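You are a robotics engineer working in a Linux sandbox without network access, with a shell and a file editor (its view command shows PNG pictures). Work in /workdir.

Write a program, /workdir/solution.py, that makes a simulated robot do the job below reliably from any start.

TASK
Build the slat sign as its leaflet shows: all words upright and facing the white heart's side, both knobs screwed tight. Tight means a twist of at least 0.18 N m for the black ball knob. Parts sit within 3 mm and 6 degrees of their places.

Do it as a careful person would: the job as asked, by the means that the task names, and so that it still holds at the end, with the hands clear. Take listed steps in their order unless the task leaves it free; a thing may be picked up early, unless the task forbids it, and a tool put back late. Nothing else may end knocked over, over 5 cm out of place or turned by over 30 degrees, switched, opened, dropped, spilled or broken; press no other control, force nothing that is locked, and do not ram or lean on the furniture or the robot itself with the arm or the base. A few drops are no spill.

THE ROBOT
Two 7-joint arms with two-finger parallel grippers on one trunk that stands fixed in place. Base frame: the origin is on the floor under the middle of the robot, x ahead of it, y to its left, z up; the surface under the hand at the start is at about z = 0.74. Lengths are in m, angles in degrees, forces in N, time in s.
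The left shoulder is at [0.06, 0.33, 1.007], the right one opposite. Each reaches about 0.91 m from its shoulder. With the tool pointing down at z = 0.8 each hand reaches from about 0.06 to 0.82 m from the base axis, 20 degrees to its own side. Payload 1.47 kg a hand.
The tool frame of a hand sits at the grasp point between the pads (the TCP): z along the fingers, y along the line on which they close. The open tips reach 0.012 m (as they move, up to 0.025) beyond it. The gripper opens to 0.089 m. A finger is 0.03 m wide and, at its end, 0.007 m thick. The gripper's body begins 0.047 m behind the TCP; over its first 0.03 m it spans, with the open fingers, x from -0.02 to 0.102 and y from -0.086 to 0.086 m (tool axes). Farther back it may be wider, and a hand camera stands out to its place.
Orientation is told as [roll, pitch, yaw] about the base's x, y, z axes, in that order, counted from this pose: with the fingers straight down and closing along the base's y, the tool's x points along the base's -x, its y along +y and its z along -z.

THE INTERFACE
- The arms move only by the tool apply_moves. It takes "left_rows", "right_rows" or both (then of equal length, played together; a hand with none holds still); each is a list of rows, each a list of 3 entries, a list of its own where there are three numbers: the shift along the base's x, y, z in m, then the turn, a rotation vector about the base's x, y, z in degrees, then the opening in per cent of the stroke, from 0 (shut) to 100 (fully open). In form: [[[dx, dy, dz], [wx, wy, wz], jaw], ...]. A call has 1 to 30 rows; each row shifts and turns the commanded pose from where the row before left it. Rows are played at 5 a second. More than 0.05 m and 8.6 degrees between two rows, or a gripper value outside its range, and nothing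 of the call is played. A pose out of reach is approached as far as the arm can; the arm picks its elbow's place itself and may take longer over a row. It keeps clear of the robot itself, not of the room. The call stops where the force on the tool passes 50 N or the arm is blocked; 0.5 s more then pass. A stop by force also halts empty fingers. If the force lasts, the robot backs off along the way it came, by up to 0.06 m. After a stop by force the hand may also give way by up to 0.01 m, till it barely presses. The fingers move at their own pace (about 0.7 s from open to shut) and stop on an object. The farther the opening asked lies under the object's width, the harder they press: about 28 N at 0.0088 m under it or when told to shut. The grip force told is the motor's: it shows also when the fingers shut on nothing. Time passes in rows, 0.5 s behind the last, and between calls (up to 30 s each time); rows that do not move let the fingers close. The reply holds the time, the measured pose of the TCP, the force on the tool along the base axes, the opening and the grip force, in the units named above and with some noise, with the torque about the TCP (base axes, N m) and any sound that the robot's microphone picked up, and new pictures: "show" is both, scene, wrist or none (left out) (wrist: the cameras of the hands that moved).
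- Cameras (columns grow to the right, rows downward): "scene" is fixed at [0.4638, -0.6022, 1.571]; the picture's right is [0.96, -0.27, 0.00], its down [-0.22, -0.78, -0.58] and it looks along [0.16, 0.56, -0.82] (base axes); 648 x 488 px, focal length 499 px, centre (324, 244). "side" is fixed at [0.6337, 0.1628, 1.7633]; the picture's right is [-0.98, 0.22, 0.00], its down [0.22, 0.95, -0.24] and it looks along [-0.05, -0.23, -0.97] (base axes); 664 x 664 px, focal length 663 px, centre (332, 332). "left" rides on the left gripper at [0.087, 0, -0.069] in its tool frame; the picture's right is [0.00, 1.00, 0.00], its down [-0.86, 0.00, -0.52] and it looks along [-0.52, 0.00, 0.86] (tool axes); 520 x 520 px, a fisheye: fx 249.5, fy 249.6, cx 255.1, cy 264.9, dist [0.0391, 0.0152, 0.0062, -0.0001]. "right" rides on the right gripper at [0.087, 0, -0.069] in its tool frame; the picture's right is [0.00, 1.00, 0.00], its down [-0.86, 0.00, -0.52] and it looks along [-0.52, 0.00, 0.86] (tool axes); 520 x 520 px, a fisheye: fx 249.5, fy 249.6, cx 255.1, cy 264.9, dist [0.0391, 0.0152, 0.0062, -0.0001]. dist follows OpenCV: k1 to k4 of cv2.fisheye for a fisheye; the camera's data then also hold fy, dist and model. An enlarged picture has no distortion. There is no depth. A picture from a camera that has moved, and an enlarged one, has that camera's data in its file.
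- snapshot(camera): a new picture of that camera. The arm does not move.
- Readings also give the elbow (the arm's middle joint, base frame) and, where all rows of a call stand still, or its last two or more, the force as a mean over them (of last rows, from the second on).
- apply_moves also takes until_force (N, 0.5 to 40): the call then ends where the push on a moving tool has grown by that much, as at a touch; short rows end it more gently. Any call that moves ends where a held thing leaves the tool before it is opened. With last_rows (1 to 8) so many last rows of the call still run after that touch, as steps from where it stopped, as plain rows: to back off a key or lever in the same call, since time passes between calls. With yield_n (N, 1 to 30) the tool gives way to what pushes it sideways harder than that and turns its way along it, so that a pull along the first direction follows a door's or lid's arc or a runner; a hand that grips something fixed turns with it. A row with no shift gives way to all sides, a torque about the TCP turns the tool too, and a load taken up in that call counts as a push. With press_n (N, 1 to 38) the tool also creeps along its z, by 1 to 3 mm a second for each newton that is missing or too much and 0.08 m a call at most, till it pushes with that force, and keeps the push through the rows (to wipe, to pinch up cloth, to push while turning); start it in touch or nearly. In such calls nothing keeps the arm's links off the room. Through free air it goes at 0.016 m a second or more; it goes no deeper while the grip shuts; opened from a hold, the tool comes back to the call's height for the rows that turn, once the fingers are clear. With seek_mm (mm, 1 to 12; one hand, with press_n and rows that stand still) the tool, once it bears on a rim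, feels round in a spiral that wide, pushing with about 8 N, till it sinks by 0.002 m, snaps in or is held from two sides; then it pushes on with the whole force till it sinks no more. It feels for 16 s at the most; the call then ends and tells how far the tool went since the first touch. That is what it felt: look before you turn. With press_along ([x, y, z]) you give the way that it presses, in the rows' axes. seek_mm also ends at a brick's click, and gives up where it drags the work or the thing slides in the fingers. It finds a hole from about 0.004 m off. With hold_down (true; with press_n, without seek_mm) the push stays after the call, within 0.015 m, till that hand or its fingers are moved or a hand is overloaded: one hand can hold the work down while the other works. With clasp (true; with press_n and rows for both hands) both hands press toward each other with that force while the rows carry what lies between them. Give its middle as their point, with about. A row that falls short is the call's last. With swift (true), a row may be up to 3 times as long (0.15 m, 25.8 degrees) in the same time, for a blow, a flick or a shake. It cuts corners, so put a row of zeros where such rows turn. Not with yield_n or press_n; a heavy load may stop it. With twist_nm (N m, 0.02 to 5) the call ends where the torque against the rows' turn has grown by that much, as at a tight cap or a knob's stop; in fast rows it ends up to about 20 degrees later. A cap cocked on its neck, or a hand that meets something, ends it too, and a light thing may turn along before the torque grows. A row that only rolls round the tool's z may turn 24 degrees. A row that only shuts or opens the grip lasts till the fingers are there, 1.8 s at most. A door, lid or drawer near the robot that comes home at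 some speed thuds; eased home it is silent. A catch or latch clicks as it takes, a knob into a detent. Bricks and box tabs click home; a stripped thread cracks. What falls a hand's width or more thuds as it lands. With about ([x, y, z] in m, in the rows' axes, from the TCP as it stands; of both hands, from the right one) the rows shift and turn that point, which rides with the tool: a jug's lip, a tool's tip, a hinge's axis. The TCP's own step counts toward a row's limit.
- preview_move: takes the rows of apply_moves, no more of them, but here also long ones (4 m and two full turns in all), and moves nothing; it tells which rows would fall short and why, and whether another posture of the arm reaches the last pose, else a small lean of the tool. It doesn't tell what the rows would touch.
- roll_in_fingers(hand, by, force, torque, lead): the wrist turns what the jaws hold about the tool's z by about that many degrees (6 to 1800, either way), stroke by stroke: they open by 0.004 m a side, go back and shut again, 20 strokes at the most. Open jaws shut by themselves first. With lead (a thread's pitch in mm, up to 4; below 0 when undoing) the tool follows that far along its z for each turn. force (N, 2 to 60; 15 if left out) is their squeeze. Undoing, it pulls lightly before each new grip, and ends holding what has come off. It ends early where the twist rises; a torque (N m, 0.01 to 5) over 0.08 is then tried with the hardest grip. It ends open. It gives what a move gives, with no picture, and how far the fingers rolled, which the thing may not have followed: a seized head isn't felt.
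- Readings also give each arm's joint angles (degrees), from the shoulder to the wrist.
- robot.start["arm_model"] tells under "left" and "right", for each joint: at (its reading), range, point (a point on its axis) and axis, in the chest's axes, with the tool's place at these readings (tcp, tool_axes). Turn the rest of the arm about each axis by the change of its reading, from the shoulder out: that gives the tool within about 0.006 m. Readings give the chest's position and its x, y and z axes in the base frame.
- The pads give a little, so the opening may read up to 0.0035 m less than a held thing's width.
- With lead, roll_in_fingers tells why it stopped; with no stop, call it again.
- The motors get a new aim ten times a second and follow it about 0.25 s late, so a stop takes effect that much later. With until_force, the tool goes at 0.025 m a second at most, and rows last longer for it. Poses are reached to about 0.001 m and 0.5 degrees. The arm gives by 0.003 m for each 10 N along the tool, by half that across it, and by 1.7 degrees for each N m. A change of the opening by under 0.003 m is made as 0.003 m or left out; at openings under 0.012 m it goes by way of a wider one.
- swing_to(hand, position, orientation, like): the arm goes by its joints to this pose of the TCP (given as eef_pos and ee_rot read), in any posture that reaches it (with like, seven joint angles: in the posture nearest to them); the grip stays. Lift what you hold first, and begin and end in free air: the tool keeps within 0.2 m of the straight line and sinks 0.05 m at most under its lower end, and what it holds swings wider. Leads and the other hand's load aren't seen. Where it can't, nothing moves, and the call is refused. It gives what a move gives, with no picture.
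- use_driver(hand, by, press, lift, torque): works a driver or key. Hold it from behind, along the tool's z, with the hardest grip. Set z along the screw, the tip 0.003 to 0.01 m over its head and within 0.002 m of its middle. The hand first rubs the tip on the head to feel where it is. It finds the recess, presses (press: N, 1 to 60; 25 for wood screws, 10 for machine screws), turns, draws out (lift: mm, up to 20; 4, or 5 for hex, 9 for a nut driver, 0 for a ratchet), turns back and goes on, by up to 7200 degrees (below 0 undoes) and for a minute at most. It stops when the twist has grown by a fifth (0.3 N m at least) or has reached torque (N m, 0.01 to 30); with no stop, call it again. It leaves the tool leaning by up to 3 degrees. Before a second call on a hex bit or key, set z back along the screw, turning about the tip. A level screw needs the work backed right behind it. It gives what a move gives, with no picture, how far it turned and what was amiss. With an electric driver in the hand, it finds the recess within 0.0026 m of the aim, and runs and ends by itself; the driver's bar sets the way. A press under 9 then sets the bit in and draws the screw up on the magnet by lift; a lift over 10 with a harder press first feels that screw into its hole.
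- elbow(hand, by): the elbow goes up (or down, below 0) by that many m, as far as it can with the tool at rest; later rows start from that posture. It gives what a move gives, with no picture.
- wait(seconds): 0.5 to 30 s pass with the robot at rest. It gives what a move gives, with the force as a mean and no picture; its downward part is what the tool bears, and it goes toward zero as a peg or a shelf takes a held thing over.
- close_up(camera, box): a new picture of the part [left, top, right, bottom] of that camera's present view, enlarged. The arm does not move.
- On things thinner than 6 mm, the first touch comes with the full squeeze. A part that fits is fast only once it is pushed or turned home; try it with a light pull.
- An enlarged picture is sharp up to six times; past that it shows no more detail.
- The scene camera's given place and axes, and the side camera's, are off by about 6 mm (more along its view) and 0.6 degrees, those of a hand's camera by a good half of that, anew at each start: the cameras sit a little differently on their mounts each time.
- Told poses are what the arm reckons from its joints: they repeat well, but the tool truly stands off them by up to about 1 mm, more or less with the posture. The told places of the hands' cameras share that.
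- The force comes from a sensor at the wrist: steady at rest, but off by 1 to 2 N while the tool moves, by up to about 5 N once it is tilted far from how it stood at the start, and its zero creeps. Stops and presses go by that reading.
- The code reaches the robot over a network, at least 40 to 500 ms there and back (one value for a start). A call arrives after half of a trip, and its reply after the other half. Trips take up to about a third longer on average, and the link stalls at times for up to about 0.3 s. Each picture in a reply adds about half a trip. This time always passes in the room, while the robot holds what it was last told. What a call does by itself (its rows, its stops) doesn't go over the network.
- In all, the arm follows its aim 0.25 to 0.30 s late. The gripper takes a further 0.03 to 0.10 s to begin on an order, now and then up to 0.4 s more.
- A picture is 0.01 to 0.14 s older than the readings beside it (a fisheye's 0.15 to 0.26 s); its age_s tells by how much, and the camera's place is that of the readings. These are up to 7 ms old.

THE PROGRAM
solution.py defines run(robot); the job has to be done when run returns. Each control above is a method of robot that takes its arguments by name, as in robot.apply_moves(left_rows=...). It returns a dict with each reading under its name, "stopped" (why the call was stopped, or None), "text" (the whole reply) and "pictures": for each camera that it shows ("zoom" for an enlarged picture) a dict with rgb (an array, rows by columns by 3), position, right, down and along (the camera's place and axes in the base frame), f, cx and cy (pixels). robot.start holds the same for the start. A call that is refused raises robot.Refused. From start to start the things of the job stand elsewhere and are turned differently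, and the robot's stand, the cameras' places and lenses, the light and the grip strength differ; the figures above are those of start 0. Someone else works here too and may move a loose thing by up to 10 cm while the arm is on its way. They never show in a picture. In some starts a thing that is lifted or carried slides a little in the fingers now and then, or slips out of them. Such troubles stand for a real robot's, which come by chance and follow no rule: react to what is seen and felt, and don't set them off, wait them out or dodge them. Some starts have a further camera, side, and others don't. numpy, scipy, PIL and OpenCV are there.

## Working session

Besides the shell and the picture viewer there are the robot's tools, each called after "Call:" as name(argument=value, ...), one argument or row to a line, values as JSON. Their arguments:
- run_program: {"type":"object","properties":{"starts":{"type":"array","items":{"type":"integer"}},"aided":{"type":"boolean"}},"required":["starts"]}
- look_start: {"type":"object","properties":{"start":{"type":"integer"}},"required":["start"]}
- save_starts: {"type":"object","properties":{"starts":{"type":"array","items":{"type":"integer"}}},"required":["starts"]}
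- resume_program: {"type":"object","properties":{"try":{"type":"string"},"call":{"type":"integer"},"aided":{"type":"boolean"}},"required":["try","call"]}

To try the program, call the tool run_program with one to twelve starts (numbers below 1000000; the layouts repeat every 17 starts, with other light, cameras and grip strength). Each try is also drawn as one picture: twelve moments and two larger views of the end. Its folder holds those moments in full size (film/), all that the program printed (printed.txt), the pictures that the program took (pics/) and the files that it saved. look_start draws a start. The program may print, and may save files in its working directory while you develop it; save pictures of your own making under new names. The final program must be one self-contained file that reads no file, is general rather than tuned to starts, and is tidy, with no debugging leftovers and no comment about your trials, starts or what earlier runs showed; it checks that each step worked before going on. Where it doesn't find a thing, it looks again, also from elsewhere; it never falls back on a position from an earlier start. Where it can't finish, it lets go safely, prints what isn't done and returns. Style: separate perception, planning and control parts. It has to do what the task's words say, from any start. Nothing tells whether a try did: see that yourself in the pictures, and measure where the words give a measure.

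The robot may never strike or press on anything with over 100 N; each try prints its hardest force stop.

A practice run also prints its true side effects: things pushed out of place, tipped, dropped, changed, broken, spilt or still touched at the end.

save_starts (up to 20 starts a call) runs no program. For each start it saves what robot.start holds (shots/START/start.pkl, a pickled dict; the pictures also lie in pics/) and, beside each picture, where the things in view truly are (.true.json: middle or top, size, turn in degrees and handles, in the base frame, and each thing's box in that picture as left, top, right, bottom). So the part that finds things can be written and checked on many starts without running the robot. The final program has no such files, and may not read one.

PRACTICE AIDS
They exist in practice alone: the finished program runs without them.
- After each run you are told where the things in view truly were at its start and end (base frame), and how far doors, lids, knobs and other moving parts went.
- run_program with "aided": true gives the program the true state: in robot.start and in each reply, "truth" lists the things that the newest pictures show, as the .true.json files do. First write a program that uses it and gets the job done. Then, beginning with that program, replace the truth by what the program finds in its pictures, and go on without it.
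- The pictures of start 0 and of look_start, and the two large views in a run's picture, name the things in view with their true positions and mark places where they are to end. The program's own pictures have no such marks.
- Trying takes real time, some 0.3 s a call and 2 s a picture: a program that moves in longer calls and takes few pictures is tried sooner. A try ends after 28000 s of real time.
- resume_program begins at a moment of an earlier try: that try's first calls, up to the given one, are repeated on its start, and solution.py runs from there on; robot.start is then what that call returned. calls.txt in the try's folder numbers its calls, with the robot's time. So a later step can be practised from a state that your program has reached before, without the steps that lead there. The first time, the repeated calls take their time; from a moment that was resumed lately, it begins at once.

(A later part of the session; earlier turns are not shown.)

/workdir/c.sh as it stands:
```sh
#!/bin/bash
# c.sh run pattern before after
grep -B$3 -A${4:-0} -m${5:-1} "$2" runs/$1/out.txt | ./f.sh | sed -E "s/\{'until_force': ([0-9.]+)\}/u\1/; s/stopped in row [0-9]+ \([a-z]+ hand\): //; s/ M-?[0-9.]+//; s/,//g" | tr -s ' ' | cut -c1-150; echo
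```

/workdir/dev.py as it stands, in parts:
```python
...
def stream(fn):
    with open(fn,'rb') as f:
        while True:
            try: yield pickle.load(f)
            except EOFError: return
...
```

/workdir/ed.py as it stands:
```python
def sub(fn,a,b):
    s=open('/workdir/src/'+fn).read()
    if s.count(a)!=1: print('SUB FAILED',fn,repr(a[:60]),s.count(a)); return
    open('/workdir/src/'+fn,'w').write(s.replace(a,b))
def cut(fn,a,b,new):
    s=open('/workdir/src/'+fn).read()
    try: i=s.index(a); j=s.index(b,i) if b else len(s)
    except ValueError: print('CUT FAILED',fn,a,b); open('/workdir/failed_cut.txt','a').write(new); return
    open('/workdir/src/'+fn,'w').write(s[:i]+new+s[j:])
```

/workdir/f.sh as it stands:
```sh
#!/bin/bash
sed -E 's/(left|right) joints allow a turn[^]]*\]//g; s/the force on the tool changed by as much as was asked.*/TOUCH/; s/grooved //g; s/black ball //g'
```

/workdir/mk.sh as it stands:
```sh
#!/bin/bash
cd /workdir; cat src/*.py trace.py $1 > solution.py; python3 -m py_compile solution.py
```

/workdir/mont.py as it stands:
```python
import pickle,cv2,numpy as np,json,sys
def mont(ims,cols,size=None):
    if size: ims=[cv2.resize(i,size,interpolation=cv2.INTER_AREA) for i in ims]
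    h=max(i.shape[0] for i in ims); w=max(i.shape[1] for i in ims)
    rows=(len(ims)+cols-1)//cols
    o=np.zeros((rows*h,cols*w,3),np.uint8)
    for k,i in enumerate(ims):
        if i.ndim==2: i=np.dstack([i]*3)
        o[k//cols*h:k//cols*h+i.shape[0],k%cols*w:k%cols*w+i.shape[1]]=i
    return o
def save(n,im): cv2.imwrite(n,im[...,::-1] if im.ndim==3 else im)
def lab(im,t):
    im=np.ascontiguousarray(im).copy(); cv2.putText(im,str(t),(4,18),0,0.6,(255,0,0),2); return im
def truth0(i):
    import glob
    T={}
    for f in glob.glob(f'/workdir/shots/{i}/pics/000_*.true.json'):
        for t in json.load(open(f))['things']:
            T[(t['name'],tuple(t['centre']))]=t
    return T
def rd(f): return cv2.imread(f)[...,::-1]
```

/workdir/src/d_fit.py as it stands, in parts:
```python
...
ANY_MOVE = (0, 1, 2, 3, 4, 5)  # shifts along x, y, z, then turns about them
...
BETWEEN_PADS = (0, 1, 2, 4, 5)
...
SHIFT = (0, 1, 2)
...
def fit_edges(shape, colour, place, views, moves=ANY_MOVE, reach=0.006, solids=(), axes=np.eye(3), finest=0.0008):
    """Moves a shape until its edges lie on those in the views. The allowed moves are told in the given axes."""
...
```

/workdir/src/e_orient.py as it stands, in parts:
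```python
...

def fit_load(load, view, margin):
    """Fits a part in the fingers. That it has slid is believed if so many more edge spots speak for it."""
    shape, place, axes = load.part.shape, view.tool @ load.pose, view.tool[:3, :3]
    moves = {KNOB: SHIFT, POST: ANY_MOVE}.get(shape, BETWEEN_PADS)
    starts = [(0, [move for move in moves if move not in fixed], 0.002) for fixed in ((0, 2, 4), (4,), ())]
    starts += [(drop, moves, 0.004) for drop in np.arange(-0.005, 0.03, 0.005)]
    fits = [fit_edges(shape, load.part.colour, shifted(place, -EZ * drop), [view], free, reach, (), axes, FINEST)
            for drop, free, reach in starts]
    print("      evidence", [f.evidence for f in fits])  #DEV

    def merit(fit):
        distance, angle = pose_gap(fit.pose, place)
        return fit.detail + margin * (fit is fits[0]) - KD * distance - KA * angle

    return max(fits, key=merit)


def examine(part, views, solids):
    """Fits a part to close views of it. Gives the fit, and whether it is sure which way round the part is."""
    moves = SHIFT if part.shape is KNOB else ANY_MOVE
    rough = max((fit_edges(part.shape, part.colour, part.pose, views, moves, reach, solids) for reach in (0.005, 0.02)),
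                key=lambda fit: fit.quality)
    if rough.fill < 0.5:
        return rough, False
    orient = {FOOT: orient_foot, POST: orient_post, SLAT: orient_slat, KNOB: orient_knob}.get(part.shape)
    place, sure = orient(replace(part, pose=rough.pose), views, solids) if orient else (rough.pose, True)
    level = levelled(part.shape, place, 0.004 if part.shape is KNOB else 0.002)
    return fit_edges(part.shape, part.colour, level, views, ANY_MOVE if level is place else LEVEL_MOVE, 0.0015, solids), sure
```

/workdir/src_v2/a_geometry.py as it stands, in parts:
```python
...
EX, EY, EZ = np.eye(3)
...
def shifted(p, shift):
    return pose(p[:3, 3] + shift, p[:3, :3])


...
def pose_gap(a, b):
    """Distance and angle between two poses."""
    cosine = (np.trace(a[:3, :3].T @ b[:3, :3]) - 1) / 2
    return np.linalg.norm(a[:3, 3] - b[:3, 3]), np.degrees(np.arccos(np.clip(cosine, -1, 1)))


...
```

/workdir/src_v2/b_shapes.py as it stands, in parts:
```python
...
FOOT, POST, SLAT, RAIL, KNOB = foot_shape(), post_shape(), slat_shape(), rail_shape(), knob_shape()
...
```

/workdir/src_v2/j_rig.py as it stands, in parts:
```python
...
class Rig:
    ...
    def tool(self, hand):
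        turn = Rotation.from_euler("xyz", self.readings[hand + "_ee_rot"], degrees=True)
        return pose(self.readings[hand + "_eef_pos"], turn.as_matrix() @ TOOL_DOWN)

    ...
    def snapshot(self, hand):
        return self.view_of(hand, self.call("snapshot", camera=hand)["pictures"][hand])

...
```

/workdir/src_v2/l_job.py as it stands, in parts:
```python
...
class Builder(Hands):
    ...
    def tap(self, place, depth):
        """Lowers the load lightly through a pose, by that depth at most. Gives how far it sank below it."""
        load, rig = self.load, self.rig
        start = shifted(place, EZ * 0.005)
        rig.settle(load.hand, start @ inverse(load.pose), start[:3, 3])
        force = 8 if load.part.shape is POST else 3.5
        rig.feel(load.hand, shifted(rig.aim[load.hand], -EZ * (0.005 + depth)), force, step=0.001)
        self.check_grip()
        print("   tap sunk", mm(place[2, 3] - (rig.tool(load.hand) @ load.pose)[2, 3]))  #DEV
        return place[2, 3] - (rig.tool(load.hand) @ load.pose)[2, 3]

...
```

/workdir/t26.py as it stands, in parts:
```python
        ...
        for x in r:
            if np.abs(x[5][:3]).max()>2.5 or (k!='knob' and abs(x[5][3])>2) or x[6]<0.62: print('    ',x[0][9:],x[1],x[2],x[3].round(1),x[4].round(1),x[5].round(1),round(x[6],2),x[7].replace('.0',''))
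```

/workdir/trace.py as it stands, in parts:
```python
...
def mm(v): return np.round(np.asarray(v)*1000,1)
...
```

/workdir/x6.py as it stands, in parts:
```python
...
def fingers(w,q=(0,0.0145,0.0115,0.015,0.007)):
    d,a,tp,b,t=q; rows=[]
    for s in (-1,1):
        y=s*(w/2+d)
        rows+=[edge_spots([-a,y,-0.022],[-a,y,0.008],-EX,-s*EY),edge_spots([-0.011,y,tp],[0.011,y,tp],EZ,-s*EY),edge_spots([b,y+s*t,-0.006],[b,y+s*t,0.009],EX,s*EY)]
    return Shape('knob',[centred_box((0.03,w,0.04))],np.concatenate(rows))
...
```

```bash
cd /workdir && for d in runs/013*; do echo -n "${d#runs/013_start}: "; grep -h "^==\|tap sunk" $d/out.txt | sed -E 's/ t [0-9.]+ real.*//; s/   tap sunk//; s/== (first |second )?/| /; s/ slat//' | tr -d '\n'; echo; done; grep -A22 "held #249" runs/013_start7/out.txt | ./f.sh | cut -c1-170
```

```text
10: | foot| post 9.8| post 9.4| brown 9.9| green 10.3| white 9.9| black 9.7| rail -0.4 10.1| knob -1.1 3.9| knob -0.5 4.6
11: | foot| post 10.3| post 10.5| brown 9.9| brown| green 10.6| white 10.8| black 10.2| rail 10.3| knob| knob -0.4 4.7| knob 0.3 4.9
13: | foot| post| post 10.4| post 9.8| brown 9.7| brown| green 9.8| white -1.5 -1.5 -1.4 -1.3 -1.1 -1.3 -1.2 -2.0 -1.2 -1.1 -2.2 -3.7 -3.6 -4.7 -3.5 -4.4 -4.6 -4.3 -3.6 -4.6 -4.0 -4.0| white 10.3| black| black 10.0| rail| rail 10.0| knob -1.6 -1.6 3.3| knob| knob -1.0 4.1
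15: | foot| foot| foot| post 9.9| post| post 8.7| brown 9.9| green 9.8| white 9.8| black 9.4| rail 10.2| knob -1.6 3.6| knob -1.4 3.7
16: | foot| post 9.9| post 2.3 9.5| brown 10.3| green 10.4| white 10.4| black 10.4| rail 9.7| knob -0.4 4.6| knob -0.4 4.7
3: | foot| post 9.7| post 10.8| brown 10.8| green 10.4| white 9.7| black 9.8| rail 9.5| knob -0.9 4.0| knob -1.1 3.8
4: | foot| post| post 10.8| post 9.6| brown 10.3| green 10.3| white 9.6| black 10.1| rail 10.7| knob -1.1 3.9| knob -0.6 4.2
5: | foot| post 9.6| post 9.8| brown 10.0| green 10.1| white 10.0| black 10.5| rail 9.8| knob -0.5 4.7| knob -0.6 4.4
6: | foot| post 10.5| post 3.0 9.9| brown 9.9| green 9.9| white 10.1| black 10.0| rail| rail 3.1 -2.1 9.8| knob 1.9 7.0| knob -0.9 4.2
7: | foot| post 9.3| post 9.9| brown 10.2| green 10.5| white 4.5 4.6 5.3 4.5 10.7| black 9.8| rail 10.0| knob| knob 0.5 5.7| knob -0.9 4.3
8: | foot| post| post 9.8| post 10.5| brown 10.2| green 9.8| white 6.1| black 10.1| rail 10.0| knob -0.1 4.8| knob 0.5 5.2
9: | foot| post 10.8| post 10.0| brown 9.9| green 10.3| white 10.3| black 9.8| rail 9.8| knob -0.8 4.3| knob -0.3 4.9
  held #249 white slat [536.1  35.3 939.8] y-89.8 T1.4 ch 1.1mm 1.5deg o0.83 d0.70 f0.87 | err [-0.9  1.3 -2.2] yaw -90.0 tilt 0
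      in hand [-0.6 -0.6 -0.7][0.4 1.4 0.1] [40.0, 6.0]
   #250 t462 apply l {'until_force': 6} [537.2  33.9 946.8] [0.1, 1.2, 90.2] F[0.4, -0.7, 0.4] M0.01 w8.8  
      home [0.  0.3 0. ]
   #251 t465 apply l {'until_force': 3.5} [537.7  33.8 937.5] [0.1, 1.7, 90.1] F[0.1, -0.2, 0.9] M0.02 w8.8 STOP stopped in row 13 (left hand): TOUCH
   tap sunk 4.5
   #252 t466 apply l  [537.5  33.7 946.9] [0.5, 1.4, 90.1] F[0.2, -0.3, 0.2] M0.01 w8.8  
   #253 t468 apply l {'until_force': 6} [538.   34.7 946.7] [0.5, 1.4, 90.1] F[0.2, -0.3, 0.1] M0.0 w8.8  
      home [ 0.5 -0.4  0. ]
   #254 t469 apply l  [539.   33.8 947.9] [0.5, 1.5, 90.1] F[0.4, -0.5, 0.5] M0.02 w8.8  
   #255 t472 apply l {'until_force': 3.5} [538.9  34.5 937.4] [0.5, 1.6, 90.2] F[-0.3, 0.0, 1.3] M0.03 w8.8 STOP stopped in row 14 (left hand): TOUCH
   tap sunk 4.6
   #256 t474 apply l  [538.8  34.8 946.7] [0.6, 1.3, 90.2] F[-0.1, -0.2, 0.1] M0.01 w8.8  
   #257 t475 apply l {'until_force': 6} [535.8  34.  946.7] [0.6, 1.3, 90.2] F[0.1, 0.0, 0.2] M0.01 w8.8  
      home [0.5 0.2 0. ]
   #258 t479 apply l {'until_force': 3.5} [536.2  33.6 936.7] [0.5, 1.6, 90.2] F[0.2, -0.1, 0.8] M0.01 w8.8 STOP stopped in row 14 (left hand): TOUCH
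   tap sunk 5.3
   #259 t480 apply l  [536.2  34.1 947.1] [0.7, 0.9, 90.2] F[0.2, -0.2, 0.1] M0.01 w8.8  
   #260 t482 apply l {'until_force': 6} [537.1  33.7 947.1] [0.6, 0.9, 90.2] F[0.1, -0.2, 0.2] M0.01 w8.8  
      home [ 0.4 -0.8 -0. ]
   #261 t483 apply l  [538.1  33.  947. ] [0.6, 0.9, 90.2] F[0.0, -0.4, 0.0] M0.02 w8.8  
   #262 t486 apply l {'until_force': 3.5} [538.3  32.9 937.5] [0.3, 1.0, 90.1] F[0.3, 0.0, 1.6] M0.0 w8.8 STOP stopped in row 14 (left hand): TOUCH
   tap sunk 4.5
```

```bash
cd /workdir && ./c.sh 013_start13 "found no way" 7 8; grep "found no way" runs/013_start13/out.txt; grep -n "swing_to" runs/013_start13/calls.txt | grep -i refus | head; grep -h "refit.*foot" runs/013_start10/out.txt | cut -c1-140
```

```text
 refit #552 black slat [564.9 69.5 832.9] y-91.3 T90.0 ch 2.0mm 0.0deg o0.89 d0.81 f0.98 | err [-2.1 -0.5 -1.1] yaw -59.0 tilt 90
 #553 t1161 apply l [582. 79.3 893.8] [-0.2 -34.9 -150.1] F[0.1 -0.9 -0.6] w21.3 
 #554 t1164 apply l u6 [582.4 79.5 842.1] [-0.3 -35.0 -150.0] F[-0.2 -1.0 -0.7] w21.3 
 #555 t1166 apply l [582.5 79.4 842.4] [-0.3 -34.9 -150.1] F[-0.1 -0.7 -0.7] w9.2 
 grip 28.0
 #556 t1167 apply l [582.4 78.9 862.9] [-0.3 -34.9 -150.1] F[0.0 -1.0 -1.0] w8.7 
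 #557 t1170 apply l [ 555.3 92.7 1079.8] [-0.4 -34.9 -150.0] F[0.1 -0.5 -1.0] w8.7 
Setback: swing_to was refused: it found no way there; nothing moved.
 #558 t1172 apply l [ 555.3 92.6 1080. ] [-0.3 -34.9 -150.1] F[0.0 -0.8 -0.9] w8.7 
 #559 t1176 swing l [ 611.6 71.5 1021.2] [0.0 55.0 -180.0] F[0.4 -0.8 0.6] w8.7 
 #560 t1180 apply l [611.8 70.5 825. ] [0.0 55.1 180.0] F[0.0 -0.6 0.7] w8.7 
 #561 t1186 apply l u3 [611.8 70.1 795.2] [0.0 55.1 179.9] F[0.2 -1.0 0.6] w8.7 
 #562 t1190 apply l u3 [611.2 70.4 782.5] [0.0 55.1 180.0] F[0.3 -0.7 1.0] w8.7 STOP TOUCH
 #563 t1192 apply l [611.2 70.5 782.5] [0.0 55.1 180.0] F[0.1 -0.8 1.0] w20.7 
 #564 t1194 apply l [611.3 71. 842.3] [0.0 55.0 -180.0] F[0.1 -0.4 1.1] w20.7 
 #565 t1196 apply l [ 611. 71.8 1011.4] [0.0 54.9 -180.0] F[0.2 -0.7 0.7] w20.7 

Setback: swing_to was refused: it found no way there; nothing moved.
  refit #81 foot [558.8  -5.2 768.8] y77.0 T0.0 ch 2.1mm 0.1deg o0.98 d0.84 f0.94 | err [-1.2 -1.2 -2.2] yaw 77.0 tilt 0
  refit #107 foot [558.6  -4.9 769.3] y76.9 T0.0 ch 0.6mm 0.0deg o0.97 d0.82 f0.91 | err [-1.4 -0.9 -1.7] yaw 77.0 tilt 0
  refit #119 foot [558.4  -4.9 769.3] y76.9 T0.0 ch 0.1mm 0.0deg o0.97 d0.79 f0.91 | err [-1.6 -0.9 -1.7] yaw 77.0 tilt 0
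  refit #145 foot [558.8  -4.4 768.4] y77.1 T0.0 ch 1.1mm 0.2deg o0.94 d0.80 f0.93 | err [-1.2 -0.4 -2.6] yaw 77.0 tilt 0
  refit #158 foot [560.6  -4.5 769.3] y77.0 T0.0 ch 2.0mm 0.1deg o0.95 d0.90 f0.98 | err [ 0.6 -0.5 -1.7] yaw 77.0 tilt 0
  refit #184 foot [560.2  -4.6 769.1] y77.0 T0.0 ch 0.4mm 0.0deg o0.94 d0.86 f0.93 | err [ 0.2 -0.6 -1.9] yaw 77.0 tilt 0
  refit #190 foot [560.   -4.5 769.5] y77.0 T0.0 ch 0.5mm 0.0deg o0.95 d0.84 f0.92 | err [ 0.  -0.5 -1.5] yaw 77.0 tilt 0
  refit #202 foot [560.2  -4.5 769.4] y77.0 T0.0 ch 0.2mm 0.0deg o0.96 d0.85 f0.92 | err [ 0.2 -0.5 -1.6] yaw 77.0 tilt 0
  refit #229 foot [560.1  -4.6 769.4] y77.0 T0.0 ch 0.1mm 0.0deg o0.94 d0.89 f0.93 | err [ 0.1 -0.6 -1.6] yaw 77.0 tilt 0
  refit #241 foot [560.3  -4.5 769.4] y77.0 T0.0 ch 0.3mm 0.0deg o0.96 d0.89 f0.90 | err [ 0.3 -0.5 -1.6] yaw 77.0 tilt 0
  refit #267 foot [560.   -4.3 769.2] y76.9 T0.0 ch 0.4mm 0.0deg o0.95 d0.84 f0.91 | err [ 0.  -0.3 -1.8] yaw 77.0 tilt 0
  refit #279 foot [560.4  -4.4 769.7] y77.0 T0.0 ch 0.7mm 0.0deg o0.95 d0.84 f0.97 | err [ 0.4 -0.4 -1.3] yaw 77.0 tilt 0
  refit #305 foot [560.2  -4.6 769.2] y77.0 T0.0 ch 0.6mm 0.0deg o0.94 d0.87 f0.92 | err [ 0.2 -0.6 -1.8] yaw 77.0 tilt 0
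  refit #319 foot [560.3  -4.4 769.4] y76.9 T0.0 ch 0.2mm 0.0deg o0.93 d0.85 f0.90 | err [ 0.3 -0.4 -1.6] yaw 77.0 tilt 0
  refit #350 foot [560.2  -4.6 769. ] y76.9 T0.0 ch 0.4mm 0.0deg o0.92 d0.82 f0.92 | err [ 0.2 -0.6 -2. ] yaw 77.0 tilt 0
  refit #366 foot [558.6  -4.8 768. ] y77.2 T0.0 ch 1.9mm 0.2deg o0.92 d0.86 f0.92 | err [-1.4 -0.8 -3. ] yaw 77.0 tilt 0
  refit #402 foot [558.9  -5.2 768.6] y76.9 T0.0 ch 0.8mm 0.3deg o0.89 d0.79 f0.86 | err [-1.1 -1.2 -2.4] yaw 77.0 tilt 0
  refit #417 foot [558.8  -5.3 768.4] y76.9 T0.0 ch 0.2mm 0.0deg o0.91 d0.83 f0.86 | err [-1.2 -1.3 -2.6] yaw 77.0 tilt 0
  refit #453 foot [560.2  -9.  768.2] y75.0 T0.0 ch 4.0mm 1.9deg o0.88 d0.77 f0.87 | err [-1.8 -1.  -2.8] yaw 75.0 tilt 0
```

```bash
cd /workdir && grep -B32 "refit #453 foot" runs/013_start10/out.txt | grep -v keys | cut -c1-290 | head -28; for d in runs/013*; do echo -n "${d#runs/013_start}: "; python3 - <<EOF
import pickle,numpy as np
out=[]
f=open('$d/views.pkl','rb')
try:
  while True:
    p=pickle.load(f)
    for t in p['truth'] or []:
        if 'foot' in t['name']:
            s=(round(t['centre'][0]*1000),round(t['centre'][1]*1000),t['yaw'])
            if not out or out[-1][1]!=s: out.append((p['n'],s))
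except EOFError: print(out,p['n'])
EOF
done; grep -h "      grip" runs/013*/out.txt | sort | uniq -c | sort -k3 -n | tr '\n' ' ' | tr -s ' '
```

```text
   #430 t1054 apply r  [580.2  86.9 980.6] [0.1, 0.1, -103.3] F[0.0, 0.5, -0.4] M0.02 w27.5  
  held #431 second knob [580.6  86.5 962.5] y166.7 T0.1 ch 0.6mm 0.0deg o0.76 d0.70 f1.00 | err [ 0.6 -1.5 -1.5] yaw 42.0 tilt 0
      in hand [-0.4  0.4 -0. ][0. 0. 0.] [19.0, 19.0]
   #432 t1058 apply r {'until_force': 6} [585.3  86.4 961.1] [0.1, 0.1, -103.3] F[-0.2, 0.7, -0.1] M0.03 w27.5  
      home [-0.5 -0.  -0. ]
   #433 t1060 apply r {'until_force': 3.5} [585.2  86.3 956.2] [0.0, 0.1, -103.3] F[0.0, 0.5, 0.8] M0.02 w27.5 STOP stopped in row 9 (right hand): the force on the tool changed by as much as was asked; the commanded pose now lies on the row's line, as far along as the tool got 
   tap sunk -0.5
   #434 t1062 apply r  [585.3  86.1 961.4] [0.1, 0.1, -103.3] F[-0.1, 0.2, -0.5] M0.02 w27.5  
   #435 t1064 apply r {'until_force': 6} [579.7  87.8 961. ] [0.1, 0.1, -103.3] F[0.2, 0.6, -0.4] M0.02 w27.5  
      home [ 0.3 -0.3 -0. ]
   #436 t1067 apply r {'until_force': 3.5} [580.1  87.5 951.1] [0.1, 0.1, -103.3] F[0.2, 0.7, 2.2] M0.03 w27.5  
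   tap sunk 4.6
   #437 t1073 roll_ r {'by': 40, 'force': 20, 'torque': 0.25, 'lead': 1.0} [579.8  87.5 949.8] [0.0, 0.2, -143.1] F[0.2, 0.3, -0.1] M0.02 w41.6  fingers rolled: 40.0 strokes: 1
   #438 t1074 apply r  [580.9  87.  949.7] [0.3, -0.3, -143.1] F[0.2, 0.5, 0.0] M0.02 w41.6  
   #439 t1124 roll_ r {'by': 720, 'force': 20, 'torque': 0.25, 'lead': 1.0} [581.6  87.6 948.4] [0.8, -0.6, -143.0] F[0.1, 0.4, -0.1] M0.02 w41.6  fingers rolled: 720.0 strokes: 6
   #440 t1126 apply r  [580.4  86.6 948.1] [-0.1, 0.0, -143.0] F[0.5, 0.7, -0.1] M0.02 w41.6  
   #441 t1175 roll_ r {'by': 720, 'force': 20, 'torque': 0.25, 'lead': 1.0} [580.4  87.4 946.7] [-0.5, -1.2, -143.2] F[0.1, 0.7, -0.3] M0.01 w41.6  fingers rolled: 720.0 strokes: 6
   #442 t1176 apply r  [580.   87.4 946.5] [-0.1, 0.2, -143.2] F[0.2, 0.6, 0.1] M0.02 w41.6  
   #443 t1235 roll_ r {'by': 720, 'force': 20, 'torque': 0.25, 'lead': 1.0} [585.   88.9 946.8] [-1.0, -0.5, 82.5] F[0.0, 0.6, 0.2] M0.01 w41.6 STOP the twist at the wrist rose to the torque asked for fingers rolled: 685.0 strokes: 7
   #444 t1236 apply r  [580.6  87.  947.7] [-0.4, -0.2, 82.5] F[0.4, 0.1, 0.3] M0.01 w41.6  
   #445 t1248 roll_ r {'by': 720, 'force': 20, 'torque': 0.25, 'lead': 1.0} [581.8  87.7 949. ] [-0.7, -0.1, 78.3] F[0.5, 0.3, 0.0] M0.01 w41.6 STOP the twist at the wrist rose to the torque asked for fingers rolled: 1.0 strokes: 2
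   #446 t1250 apply r  [581.8  87.7 949. ] [-0.7, -0.1, 78.3] F[0.6, 0.3, 0.1] M0.01 w41.6  
   #447 t1252 apply r  [ 581.3   88.4 1009.6] [-0.8, -0.1, 78.4] F[0.6, 0.3, -0.1] M0.01 w41.6  
   #448 t1254 swing r  [ 413.1  117.9 1096.6] [0.1, -0.2, 76.8] F[0.4, 0.3, 0.1] M0.01 w41.6  
   #449 t1257 apply r  [ 413.1  118.  1096.5] [0.1, -0.2, 76.8] F[0.2, 0.1, -0.2] M0.02 w88.8  
   #451 t1260 swing r  [ 625.1  -56.7 1096.7] [0.0, -0.3, 141.9] F[0.1, 0.2, 0.2] M0.01 w88.8  
   #452 t1262 apply r  [ 624.8  -56.3 1096.6] [0.0, -0.3, 141.8] F[0.4, 0.4, 0.2] M0.01 w88.8  
  refit #453 foot [560.2  -9.  768.2] y75.0 T0.0 ch 4.0mm 1.9deg o0.88 d0.77 f0.87 | err [-1.8 -1.  -2.8] yaw 75.0 tilt 0
10: [(1, (560, -4, 77.0)), (450, (562, -8, 75.0))] 453
11: [(1, (370, 92, -156.0)), (531, (370, 93, -156.0))] 534
13: [(1, (628, -72, -16.0)), (56, (567, -52, -16.0)), (65, (568, -51, -16.0)), (785, (568, -50, -16.0))] 891
15: [(1, (608, -100, 92.0)), (61, (611, -100, 92.0)), (112, (614, -99, 92.0)), (158, (554, -109, 92.0)), (312, (555, -108, 92.0)), (589, (549, -108, 95.0)), (641, (550, -108, 94.0))] 644
16: [(1, (387, -107, 88.0)), (123, (386, -107, 88.0)), (265, (387, -107, 88.0)), (396, (386, -106, 87.0)), (447, (385, -106, 87.0))] 450
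3: [(1, (627, -61, -99.0)), (56, (607, -41, -99.0)), (487, (607, -40, -99.0))] 490
4: [(1, (505, -93, 9.0)), (451, (505, -92, 8.0))] 505
5: [(1, (502, -68, 110.0)), (479, (502, -69, 110.0))] 482
6: [(1, (483, -10, -89.0)), (148, (483, -10, -90.0)), (264, (484, -10, -90.0))] 550
7: [(1, (537, 36, -90.0)), (273, (537, 35, -90.0)), (460, (536, 35, -90.0)), (539, (536, 36, -90.0))] 542
8: [(1, (383, -108, 95.0)), (489, (382, -107, 95.0)), (541, (381, -107, 94.0))] 544
9: [(1, (544, 1, 108.0)), (81, (543, 1, 107.0)), (119, (543, 0, 107.0)), (366, (544, 0, 108.0)), (417, (543, 0, 108.0))] 420
 1 grip 16.1 1 grip 18.7 1 grip 19.7 1 grip 19.8 2 grip 19.9 1 grip 20.0 1 grip 20.1 4 grip 20.2 2 grip 23.2 1 grip 23.7 1 grip 23.9 3 grip 24.0 2 grip 24.1 1 grip 24.2 1 grip 24.5 1 grip 24.6 1 grip 24.7 1 grip 24.8 3 grip 24.9 1 grip 25.0 1 grip 25.1 2 grip 25.2 1 grip 25.4 2 grip 25.5 3 grip 25.6 1 grip 25.7 1 grip 25.8 1 grip 25.9 7 grip 26.0 1 grip 26.2 2 grip 26.3 2 grip 26.4 1 grip 26.6 1 grip 27.2 1 grip 27.3 3 grip 27.4 4 grip 27.5 11 grip 27.6 10 grip 27.7 9 grip 27.8 11 grip 27.9 11 grip 28.0 8 grip 28.1 7 grip 28.2 4 grip 28.3 2 grip 28.4 
```

```bash
cd /workdir && cat > e1.py <<'EOF'
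from ed import *
cut('e_orient.py','def fit_load(','def examine(','''def fit_load(load, view, margin):
    """Fits a part in the fingers. That it has slid is believed if that fits better by the margin."""
    shape, place, axes = load.part.shape, view.tool @ load.pose, view.tool[:3, :3]
    moves = {KNOB: SHIFT, POST: ANY_MOVE}.get(shape, BETWEEN_PADS)
    starts = [(0, [move for move in moves if move not in fixed], 0.002) for fixed in ((0, 2, 4), (4,), ())]
    starts += [(drop, moves, 0.004) for drop in np.arange(-0.005, 0.03, 0.005)]
    fits = [fit_edges(shape, load.part.colour, shifted(place, -EZ * drop), [view], free, reach, axes=axes)
            for drop, free, reach in starts]
    print("      evidence", np.round([f.detail for f in fits], 2))  #DEV

    def merit(fit):
        distance, angle = pose_gap(fit.pose, place)
        return fit.detail + margin * (fit is fits[0]) - 10 * min(distance, 0.012) - 0.04 * min(angle, 4)

    return max(fits, key=merit)


''')
EOF
python3 e1.py; sed -i "s/if np.abs(x\[5\]/if x[1]==233 or np.abs(x[5]/" t26.py; python3 t26.py '013*' 0 0 0 | grep -A4 "^post"; sed -n '438,447p' runs/013_start10/calls.txt | cut -c1-120; cat x7.py | head -40; for d in runs/013*; do grep -h "roll_" $d/out.txt | sed -E 's/.*rolled: ([-0-9.]+).*/\1/' | tr '\n' ' '; echo; done
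```

```text
post 29
   prior [[0.5, 0.3, 0.5, 0.2], [1.1, 0.9, 3.2, 1.1]]
   old [[0.5, 0.7, 0.7, 0.3], [1.0, 1.2, 1.8, 0.7]]
   new [[0.5, 0.6, 0.6, 0.3], [1.0, 1.1, 1.5, 0.7]]
     10 95 first post [-2.   0.  -3.1 -0.8] [-2.5  0.4  1.4  0.6] [-2.5  0.4  1.4  0.6] 0.69 evidence [0.42 0.59 0.69 0.57 0.69 0.69 0.51 0.47 0.36 0.54]
438 1074.2 s apply_moves
439 1124.2 s roll_in_fingers
440 1125.8 s apply_moves
441 1175.0 s roll_in_fingers
442 1176.5 s apply_moves
443 1234.8 s roll_in_fingers
444 1236.3 s apply_moves
445 1248.3 s roll_in_fingers
446 1249.7 s apply_moves
447 1251.6 s apply_moves

def run(robot):
    sys.stdout = open("out.txt", "w", buffering=1)
    global trace_call
    trace_call=lambda *a:None
    rig=Rig(robot); h='right'
    rig.swing('left',PARK['left'])
    rig.swing(h,pose((0.55,0.018,1.0),pointing_down(-154.4)))
    rig.play({h:[]},5); base=rig.tool(h); A=rig.aim[h].copy()
    def rep(tag):
        t=rig.tool(h); print(tag,np.round((rig.aim[h][:3,3]-A[:3,3])*1000,2),rotvec(rig.aim[h]@inverse(A)).round(2),mm(t[:3,3]-A[:3,3]),rotvec(t@inverse(A)).round(1),rig.joints(h))
    for ax in (0,2):
        for i in range(12):
            rig.move(h,shifted(rig.aim[h],np.eye(3)[ax]*0.0002),rest=4); rep('s')
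    for ax in (0,2):
        for i in range(12):
            rig.move(h,turned(rig.aim[h],np.eye(3)[ax]*0.1,rig.aim[h][:3,3]),rest=4); rep('r')
40.0 720.0 720.0 671.0 35.0 40.0 720.0 720.0 685.0 1.0 
40.0 720.0 720.0 679.0 2.0 40.0 720.0 720.0 651.0 1.0 
40.0 720.0 720.0 678.0 19.0 40.0 720.0 720.0 688.0 1.0 
40.0 720.0 720.0 674.0 2.0 40.0 720.0 720.0 674.0 1.0 
40.0 720.0 720.0 700.0 37.0 40.0 720.0 720.0 691.0 21.0 
40.0 720.0 720.0 679.0 2.0 40.0 720.0 720.0 660.0 1.0 
40.0 720.0 720.0 669.0 19.0 40.0 720.0 720.0 699.0 1.0 
40.0 720.0 720.0 686.0 38.0 40.0 720.0 720.0 694.0 1.0 
40.0 720.0 720.0 720.0 1.0 40.0 720.0 720.0 678.0 21.0 
40.0 720.0 720.0 674.0 19.0 40.0 720.0 720.0 678.0 0.0 
40.0 720.0 720.0 701.0 17.0 40.0 720.0 720.0 665.0 1.0 
40.0 720.0 720.0 672.0 16.0 40.0 720.0 720.0 673.0 0.0 
```

```bash
cd /workdir && cat > x8.py <<'EOF'

def run(robot):
    sys.stdout = open("out.txt", "w", buffering=1)
    h='right'
    def rep(tag,r):
        T=robot.snapshot(camera='scene')['truth']
        print(tag,r.get('fingers rolled'),r.get('strokes'),r['stopped'],mm(r[h+'_eef_pos']),r[h+'_ee_rot'],r['time'],[(t['name'][:10],mm(t['centre']).tolist(),t['yaw']) for t in T if 'foot' in t['name'] or ('knob' in t['name'] and t['centre'][1]>0)])
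    rep('start',robot.wait(seconds=0.5))
    for by,tq in [(720,.08),(720,.08),(720,.08),(20,.2),(20,.2),(20,.2),(20,.22),(20,.22),(20,.25),(20,.25),(20,.25),(720,.08),(20,.28),(20,.31),(20,.35),(20,.4),(20,.5)]:
        rep((by,tq),robot.roll_in_fingers(hand=h,by=by,force=20,torque=tq,lead=1.0))
EOF
./mk.sh x8.py
```

```text
(no output)
```

Call:
resume_program(
  try="013_start10",
  call=442,
  aided=true,
)

```text
start 10: the program ran to its end; ended at 1402 s after 36 calls; force stops 0; side effects: none; picture: runs/014_start10/film.png
truly, at the start (base frame, m): sign foot middle [0.56, -0.004, 0.771], turned 77.0 degrees; grooved post middle [0.556, -0.237, 0.826], turned 101.0 degrees; grooved post middle [0.409, -0.481, 0.756], turned -108.0 degrees; brown slat middle [0.397, 0.256, 0.765], turned 113.0 degrees; green slat middle [0.572, 0.256, 0.765], turned 107.0 degrees; white slat middle [0.325, 0.055, 0.765], turned -140.0 degrees; black slat middle [0.48, 0.225, 0.765], turned -90.0 degrees; top rail middle [0.35, -0.21, 0.756], turned -88.0 degrees; black ball knob middle [0.492, -0.348, 0.764], turned -87.0 degrees; black ball knob middle [0.573, -0.3, 0.764], turned -125.0 degrees; blue project board middle [0.465, -0.02, 0.749], turned -90.0 degrees
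truly, at the end (base frame, m): sign foot middle [0.561, -0.006, 0.771], turned 75.0 degrees; grooved post middle [0.585, 0.086, 0.848], turned -108.0 degrees; grooved post middle [0.536, -0.098, 0.848], turned 73.0 degrees; brown slat middle [0.561, -0.006, 0.787], turned 76.0 degrees; green slat middle [0.561, -0.006, 0.819], turned 76.0 degrees; white slat middle [0.561, -0.006, 0.851], turned 76.0 degrees; black slat middle [0.561, -0.006, 0.883], turned 76.0 degrees; top rail middle [0.56, -0.006, 0.907], turned -105.0 degrees; black ball knob middle [0.536, -0.098, 0.929], turned -121.0 degrees; black ball knob middle [0.585, 0.086, 0.929], turned 19.0 degrees; blue project board middle [0.465, -0.02, 0.749], turned -90.0 degrees; slat sign leaflet middle [0.772, -0.093, 0.873], turned -96.0 degrees; tea towel middle [0.608, 0.543, 0.757], its own corners [[0.734, 0.545, 0.742], [0.638, 0.553, 0.741], [0.485, 0.475, 0.741], [0.557, 0.585, 0.755]], 19% lying open
```

```bash
cd /workdir && cat runs/014_start10/out.txt | sed 's/the twist at the wrist//' | cut -c1-300
```

```text
start None None None [579.9  87.3 946.6] [-0.1, 0.2, -143.2] 1177.9 [('sign foot', [560.0, -4.0, 771.0], 77.0), ('black ball', [581.0, 88.0, 931.0], 7.0)]
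(720, 0.08) 651.0 6  rose to the torque asked for [580.5  87.  945.7] [-0.8, 0.1, 145.5] 1226.4 [('sign foot', [560.0, -4.0, 771.0], 77.0), ('black ball', [581.0, 88.0, 929.0], 57.0)]
(720, 0.08) 2.0 2  rose to the torque asked for [580.4  87.2 945.9] [-0.7, 0.1, 141.6] 1238.7 [('sign foot', [560.0, -4.0, 771.0], 77.0), ('black ball', [581.0, 88.0, 929.0], 52.0)]
(720, 0.08) 2.0 2  rose to the torque asked for [580.4  87.4 946.1] [-0.7, 0.2, 139.4] 1251.2 [('sign foot', [560.0, -4.0, 771.0], 77.0), ('black ball', [581.0, 88.0, 929.0], 49.0)]
(20, 0.2) 20.0 1 None [580.6  87.6 946. ] [-0.6, 0.0, 119.7] 1258.0 [('sign foot', [560.0, -4.0, 771.0], 77.0), ('black ball', [581.0, 88.0, 929.0], 40.0)]
(20, 0.2) 1.0 2  rose to the torque asked for [580.3  87.7 946.1] [-0.3, 0.0, 109.9] 1270.1 [('sign foot', [559.0, -4.0, 771.0], 77.0), ('black ball', [581.0, 88.0, 929.0], 32.0)]
(20, 0.2) 20.0 1 None [580.8  88.8 946.2] [-0.4, -0.1, 90.4] 1276.6 [('sign foot', [560.0, -5.0, 771.0], 76.0), ('black ball', [582.0, 87.0, 929.0], 28.0)]
(20, 0.22) 2.0 2  rose to the torque asked for [581.7  88.3 946.5] [-0.4, -0.1, 78.9] 1289.5 [('sign foot', [560.0, -5.0, 771.0], 76.0), ('black ball', [582.0, 87.0, 929.0], 25.0)]
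(20, 0.22) 1.0 2  rose to the torque asked for [581.9  88.4 946.6] [-0.4, -0.2, 75.1] 1302.1 [('sign foot', [560.0, -5.0, 771.0], 76.0), ('black ball', [582.0, 87.0, 929.0], 22.0)]
(20, 0.25) 1.0 2  rose to the torque asked for [582.2  88.2 946.7] [-0.4, -0.1, 72.4] 1315.0 [('sign foot', [560.0, -5.0, 771.0], 76.0), ('black ball', [582.0, 87.0, 929.0], 21.0)]
(20, 0.25) 20.0 2 None [582.2  88.2 946.5] [-0.4, -0.2, 50.0] 1328.7 [('sign foot', [560.0, -5.0, 771.0], 76.0), ('black ball', [582.0, 87.0, 929.0], 21.0)]
(20, 0.25) 7.0 2  rose to the torque asked for [582.5  88.8 947.1] [-0.4, 0.0, 94.8] 1349.3 [('sign foot', [561.0, -6.0, 771.0], 76.0), ('black ball', [583.0, 86.0, 929.0], 20.0)]
(720, 0.08) 0.0 2  rose to the torque asked for [582.6  88.8 947.3] [-0.4, 0.0, 95.1] 1361.7 [('sign foot', [561.0, -6.0, 771.0], 76.0), ('black ball', [583.0, 86.0, 929.0], 20.0)]
(20, 0.28) 20.0 1 None [583.2  88.8 947.5] [-0.4, 0.0, 75.0] 1368.6 [('sign foot', [561.0, -6.0, 771.0], 76.0), ('black ball', [583.0, 86.0, 929.0], 20.0)]
(20, 0.31) 20.0 1 None [583.   88.9 947.8] [-0.4, -0.2, 55.3] 1375.1 [('sign foot', [560.0, -6.0, 771.0], 76.0), ('black ball', [583.0, 86.0, 929.0], 20.0)]
(20, 0.35) 20.0 1 None [583.4  88.9 947.5] [-0.5, 0.1, 96.2] 1388.5 [('sign foot', [560.0, -5.0, 771.0], 76.0), ('black ball', [584.0, 87.0, 929.0], 19.0)]
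(20, 0.4) 20.0 1 None [583.9  88.2 947.7] [-0.6, 0.0, 76.5] 1394.8 [('sign foot', [561.0, -6.0, 771.0], 75.0), ('black ball', [585.0, 86.0, 929.0], 19.0)]
(20, 0.5) 20.0 1 None [583.5  89.  947.6] [-0.8, -0.3, 56.3] 1401.1 [('sign foot', [561.0, -6.0, 771.0], 75.0), ('black ball', [585.0, 86.0, 929.0], 19.0)]
```

```bash
cd /workdir && cat > t27.py <<'EOF'
from dev import *
for d in sorted(glob.glob('runs/'+sys.argv[1])):
    P=[(p['n'],p['truth']) for p in stream(d+'/views.pkl')]; T=dict(P); out=[]
    end=[t for t in P[-1][1] if 'knob' in t['name']]
    for e in end:
        c=np.array(e['centre'])
        n0=[f[0] for f in stream(d+'/fits.pkl') if f[1]=='held' and 'knob' in f[2] and np.linalg.norm(f[4][:2,3]-c[:2])<.02][-1]
        def near(tr,k): return min([t for t in tr if k in t['name']],key=lambda t:np.linalg.norm(np.array(t['centre'])[:2]-c[:2]))['yaw']
        w=lambda a:(a+180)%360-180
        out.append((w(near(T[n0],'knob')-e['yaw']),w(near(T[n0],'post')-near(P[-1][1],'post'))))
    print(d,out)
EOF
python3 t27.py '013*'; ls runs/014_start10; cat runs/014_start10/printed.txt | head
```

```text
runs/013_start10 [(22.0, 4.0), (14.0, 5.0)]
runs/013_start11 [(17.0, 3.0), (23.0, 3.0)]
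runs/013_start13 [(20.0, 4.0), (20.0, 3.0)]
runs/013_start15 [(19.0, -1.0), (22.0, 4.0)]
runs/013_start16 [(18.0, 3.0), (16.0, 3.0)]
runs/013_start3 [(19.0, 3.0), (21.0, 3.0)]
runs/013_start4 [(4.0, 2.0), (21.0, 2.0)]
runs/013_start5 [(18.0, 4.0), (23.0, 5.0)]
runs/013_start6 [(21.0, 4.0), (21.0, 3.0)]
runs/013_start7 [(21.0, 3.0), (21.0, 3.0)]
runs/013_start8 [(21.0, 4.0), (6.0, 3.0)]
runs/013_start9 [(24.0, 3.0), (22.0, 4.0)]
calls.txt
film
film.png
out.txt
pics
printed.txt
solution.py
```

```bash
cd /workdir && cat > x8.py <<'EOF'

def run(robot):
    sys.stdout = open("out.txt", "w", buffering=1)
    h='right'
    def rep(tag,r):
        T=robot.snapshot(camera='scene')['truth']
        print(tag,r.get('fingers rolled'),r.get('strokes'),bool(r['stopped']),r[h+'_ee_rot'][2],r[h+'_moment'][2],r[h+'_wrist_force'],r[h+'_grip_width'],[(t['name'][-4:],t['yaw']) for t in T if 'foot' in t['name'] or (t['name'][-4:] in('knob','post') and t['centre'][1]>0)])
    rep('start',robot.wait(seconds=0.5))
    rep(0,robot.roll_in_fingers(hand=h,by=620,force=20,torque=.08,lead=1.0))
    rep('shut',robot.apply_moves(right_rows=[[[0,0,0],[0,0,0],0]]*3))
    for i in range(24):
        rep(i,robot.apply_moves(right_rows=[[[0,0,0],[0,0,-1],0]]*4))
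    rep('open',robot.apply_moves(right_rows=[[[0,0,0],[0,0,0],50]]*3))
EOF
./mk.sh x8.py
```

```text
(no output)
```

Call:
resume_program(
  try="013_start10",
  call=442,
  aided=true,
)

```text
start 10: the program ran to its end; ended at 1281 s after 56 calls; force stops 0; side effects: none; picture: runs/015_start10/film.png
truly, at the start (base frame, m): sign foot middle [0.56, -0.004, 0.771], turned 77.0 degrees; grooved post middle [0.556, -0.237, 0.826], turned 101.0 degrees; grooved post middle [0.409, -0.481, 0.756], turned -108.0 degrees; brown slat middle [0.397, 0.256, 0.765], turned 113.0 degrees; green slat middle [0.572, 0.256, 0.765], turned 107.0 degrees; white slat middle [0.325, 0.055, 0.765], turned -140.0 degrees; black slat middle [0.48, 0.225, 0.765], turned -90.0 degrees; top rail middle [0.35, -0.21, 0.756], turned -88.0 degrees; black ball knob middle [0.492, -0.348, 0.764], turned -87.0 degrees; black ball knob middle [0.573, -0.3, 0.764], turned -125.0 degrees; blue project board middle [0.465, -0.02, 0.749], turned -90.0 degrees
truly, at the end (base frame, m): sign foot middle [0.56, -0.005, 0.771], turned 76.0 degrees; grooved post middle [0.581, 0.087, 0.848], turned -106.0 degrees; grooved post middle [0.537, -0.097, 0.848], turned 74.0 degrees; brown slat middle [0.56, -0.006, 0.787], turned 77.0 degrees; green slat middle [0.559, -0.006, 0.819], turned 77.0 degrees; white slat middle [0.559, -0.006, 0.851], turned 77.0 degrees; black slat middle [0.559, -0.006, 0.883], turned 77.0 degrees; top rail middle [0.558, -0.006, 0.907], turned -103.0 degrees; black ball knob middle [0.536, -0.097, 0.929], turned -119.0 degrees; black ball knob middle [0.581, 0.087, 0.929], turned 31.0 degrees; blue project board middle [0.465,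 -0.02, 0.749], turned -90.0 degrees; slat sign leaflet middle [0.772, -0.093, 0.873], turned -96.0 degrees; tea towel middle [0.608, 0.543, 0.757], its own corners [[0.734, 0.545, 0.742], [0.638, 0.553, 0.741], [0.485, 0.475, 0.741], [0.557, 0.585, 0.755]], 19% lying open
```

```bash
cd /workdir && cat runs/015_start10/out.txt | sed 's/None None False//' | cut -c1-200
```

```text
start  -143.2 0.02 [0.1, 0.6, 0.0] 0.0416 [('foot', 77.0), ('post', -106.0), ('knob', 7.0)]
0 620.0 5 False 136.4 0.01 [0.2, 0.5, 0.0] 0.0416 [('foot', 77.0), ('post', -106.0), ('knob', 107.0)]
shut  136.4 0.01 [0.7, 1.6, 0.3] 0.0275 [('foot', 77.0), ('post', -106.0), ('knob', 107.0)]
0  132.7 0.04 [0.6, 1.3, 0.1] 0.0275 [('foot', 77.0), ('post', -106.0), ('knob', 104.0)]
1  128.6 0.05 [0.3, 0.7, 0.1] 0.0275 [('foot', 77.0), ('post', -106.0), ('knob', 100.0)]
2  124.6 0.06 [-0.4, 1.2, 0.1] 0.0275 [('foot', 77.0), ('post', -106.0), ('knob', 96.0)]
3  120.8 0.06 [1.2, 2.6, 0.1] 0.0275 [('foot', 77.0), ('post', -106.0), ('knob', 92.0)]
4  116.6 0.06 [0.3, 1.1, 0.1] 0.0275 [('foot', 77.0), ('post', -106.0), ('knob', 88.0)]
5  112.6 0.06 [0.3, 1.2, -0.2] 0.0275 [('foot', 77.0), ('post', -106.0), ('knob', 84.0)]
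6  108.6 0.07 [0.6, 0.5, -0.1] 0.0275 [('foot', 77.0), ('post', -106.0), ('knob', 80.0)]
7  104.6 0.09 [1.7, 3.0, 0.1] 0.0275 [('foot', 77.0), ('post', -106.0), ('knob', 76.0)]
8  100.7 0.08 [0.5, 0.6, 0.4] 0.0275 [('foot', 77.0), ('post', -106.0), ('knob', 72.0)]
9  96.8 0.06 [0.7, 0.6, 0.2] 0.0275 [('foot', 77.0), ('post', -106.0), ('knob', 68.0)]
10  92.9 0.08 [0.6, 1.1, 0.2] 0.0275 [('foot', 77.0), ('post', -106.0), ('knob', 64.0)]
11  88.6 0.03 [0.5, 1.0, 0.0] 0.0275 [('foot', 77.0), ('post', -106.0), ('knob', 60.0)]
12  84.8 0.14 [2.4, 2.7, 0.2] 0.0275 [('foot', 77.0), ('post', -106.0), ('knob', 56.0)]
13  81.0 0.11 [0.5, 0.7, 0.3] 0.0275 [('foot', 77.0), ('post', -106.0), ('knob', 52.0)]
14  77.0 0.17 [0.3, 0.3, -0.2] 0.0275 [('foot', 77.0), ('post', -106.0), ('knob', 48.0)]
15  72.7 0.16 [0.6, 0.8, 0.3] 0.0275 [('foot', 77.0), ('post', -106.0), ('knob', 44.0)]
16  68.9 0.17 [0.4, 0.2, 0.1] 0.0275 [('foot', 77.0), ('post', -106.0), ('knob', 40.0)]
17  64.9 0.21 [0.8, -0.1, 0.3] 0.0275 [('foot', 77.0), ('post', -106.0), ('knob', 36.0)]
18  61.1 0.18 [0.9, 1.0, -0.3] 0.0275 [('foot', 76.0), ('post', -106.0), ('knob', 33.0)]
19  57.1 0.2 [0.5, 0.1, -0.2] 0.0279 [('foot', 76.0), ('post', -106.0), ('knob', 32.0)]
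20  52.8 0.2 [0.5, 0.4, 0.1] 0.0279 [('foot', 76.0), ('post', -106.0), ('knob', 32.0)]
21  48.9 0.12 [1.3, -0.2, -0.5] 0.0275 [('foot', 76.0), ('post', -106.0), ('knob', 32.0)]
22  44.8 0.17 [0.9, 0.2, -0.3] 0.0275 [('foot', 76.0), ('post', -106.0), ('knob', 31.0)]
23  41.0 0.19 [0.7, 0.2, 0.0] 0.0275 [('foot', 76.0), ('post', -106.0), ('knob', 31.0)]
open  40.4 0.01 [0.2, 0.4, 0.2] 0.0447 [('foot', 76.0), ('post', -106.0), ('knob', 31.0)]
```

```bash
cd /workdir && for d in runs/013*; do grep -h "      grip" $d/out.txt | awk '{printf "%d ", $2}'; echo; done; cat > x8.py <<'EOF'

def run(robot):
    sys.stdout = open("out.txt", "w", buffering=1)
    h='right'
    def rep(tag,r):
        T=robot.snapshot(camera='scene')['truth']
        print(tag,r.get('fingers rolled'),r.get('strokes'),bool(r['stopped']),mm(r[h+'_eef_pos']),r[h+'_ee_rot'][2],r['time'],[(t['name'][-4:],t['yaw']) for t in T if 'foot' in t['name'] or (t['name'][-4:] in('knob','post') and t['centre'][1]>0)])
    rep('start',robot.wait(seconds=0.5))
    rep(0,robot.roll_in_fingers(hand=h,by=720,force=20,torque=.15,lead=1.0))
    for tq in [.25]*7+[.2]*3+[.3,.3,.35,.5,.5]:
        rep(tq,robot.roll_in_fingers(hand=h,by=20,force=60,torque=tq,lead=1.0))
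EOF
./mk.sh x8.py
```

```text
24 23 24 23 24 24 24 23 23 24 
27 28 28 28 27 27 27 27 27 
27 27 28 27 28 27 27 27 27 28 28 28 28 27 28 
28 28 28 27 28 28 27 27 27 27 27 28 27 28 
26 25 25 25 26 26 26 25 24 25 
27 27 27 27 28 28 27 27 28 28 27 28 
16 19 20 20 20 19 20 19 19 20 20 
27 28 27 27 28 27 27 28 27 28 27 
26 26 25 26 25 26 26 26 25 26 26 26 
25 24 25 24 25 25 24 24 18 24 24 25 
27 27 27 27 27 27 28 28 27 27 27 27 
28 27 28 27 27 28 27 27 28 
```

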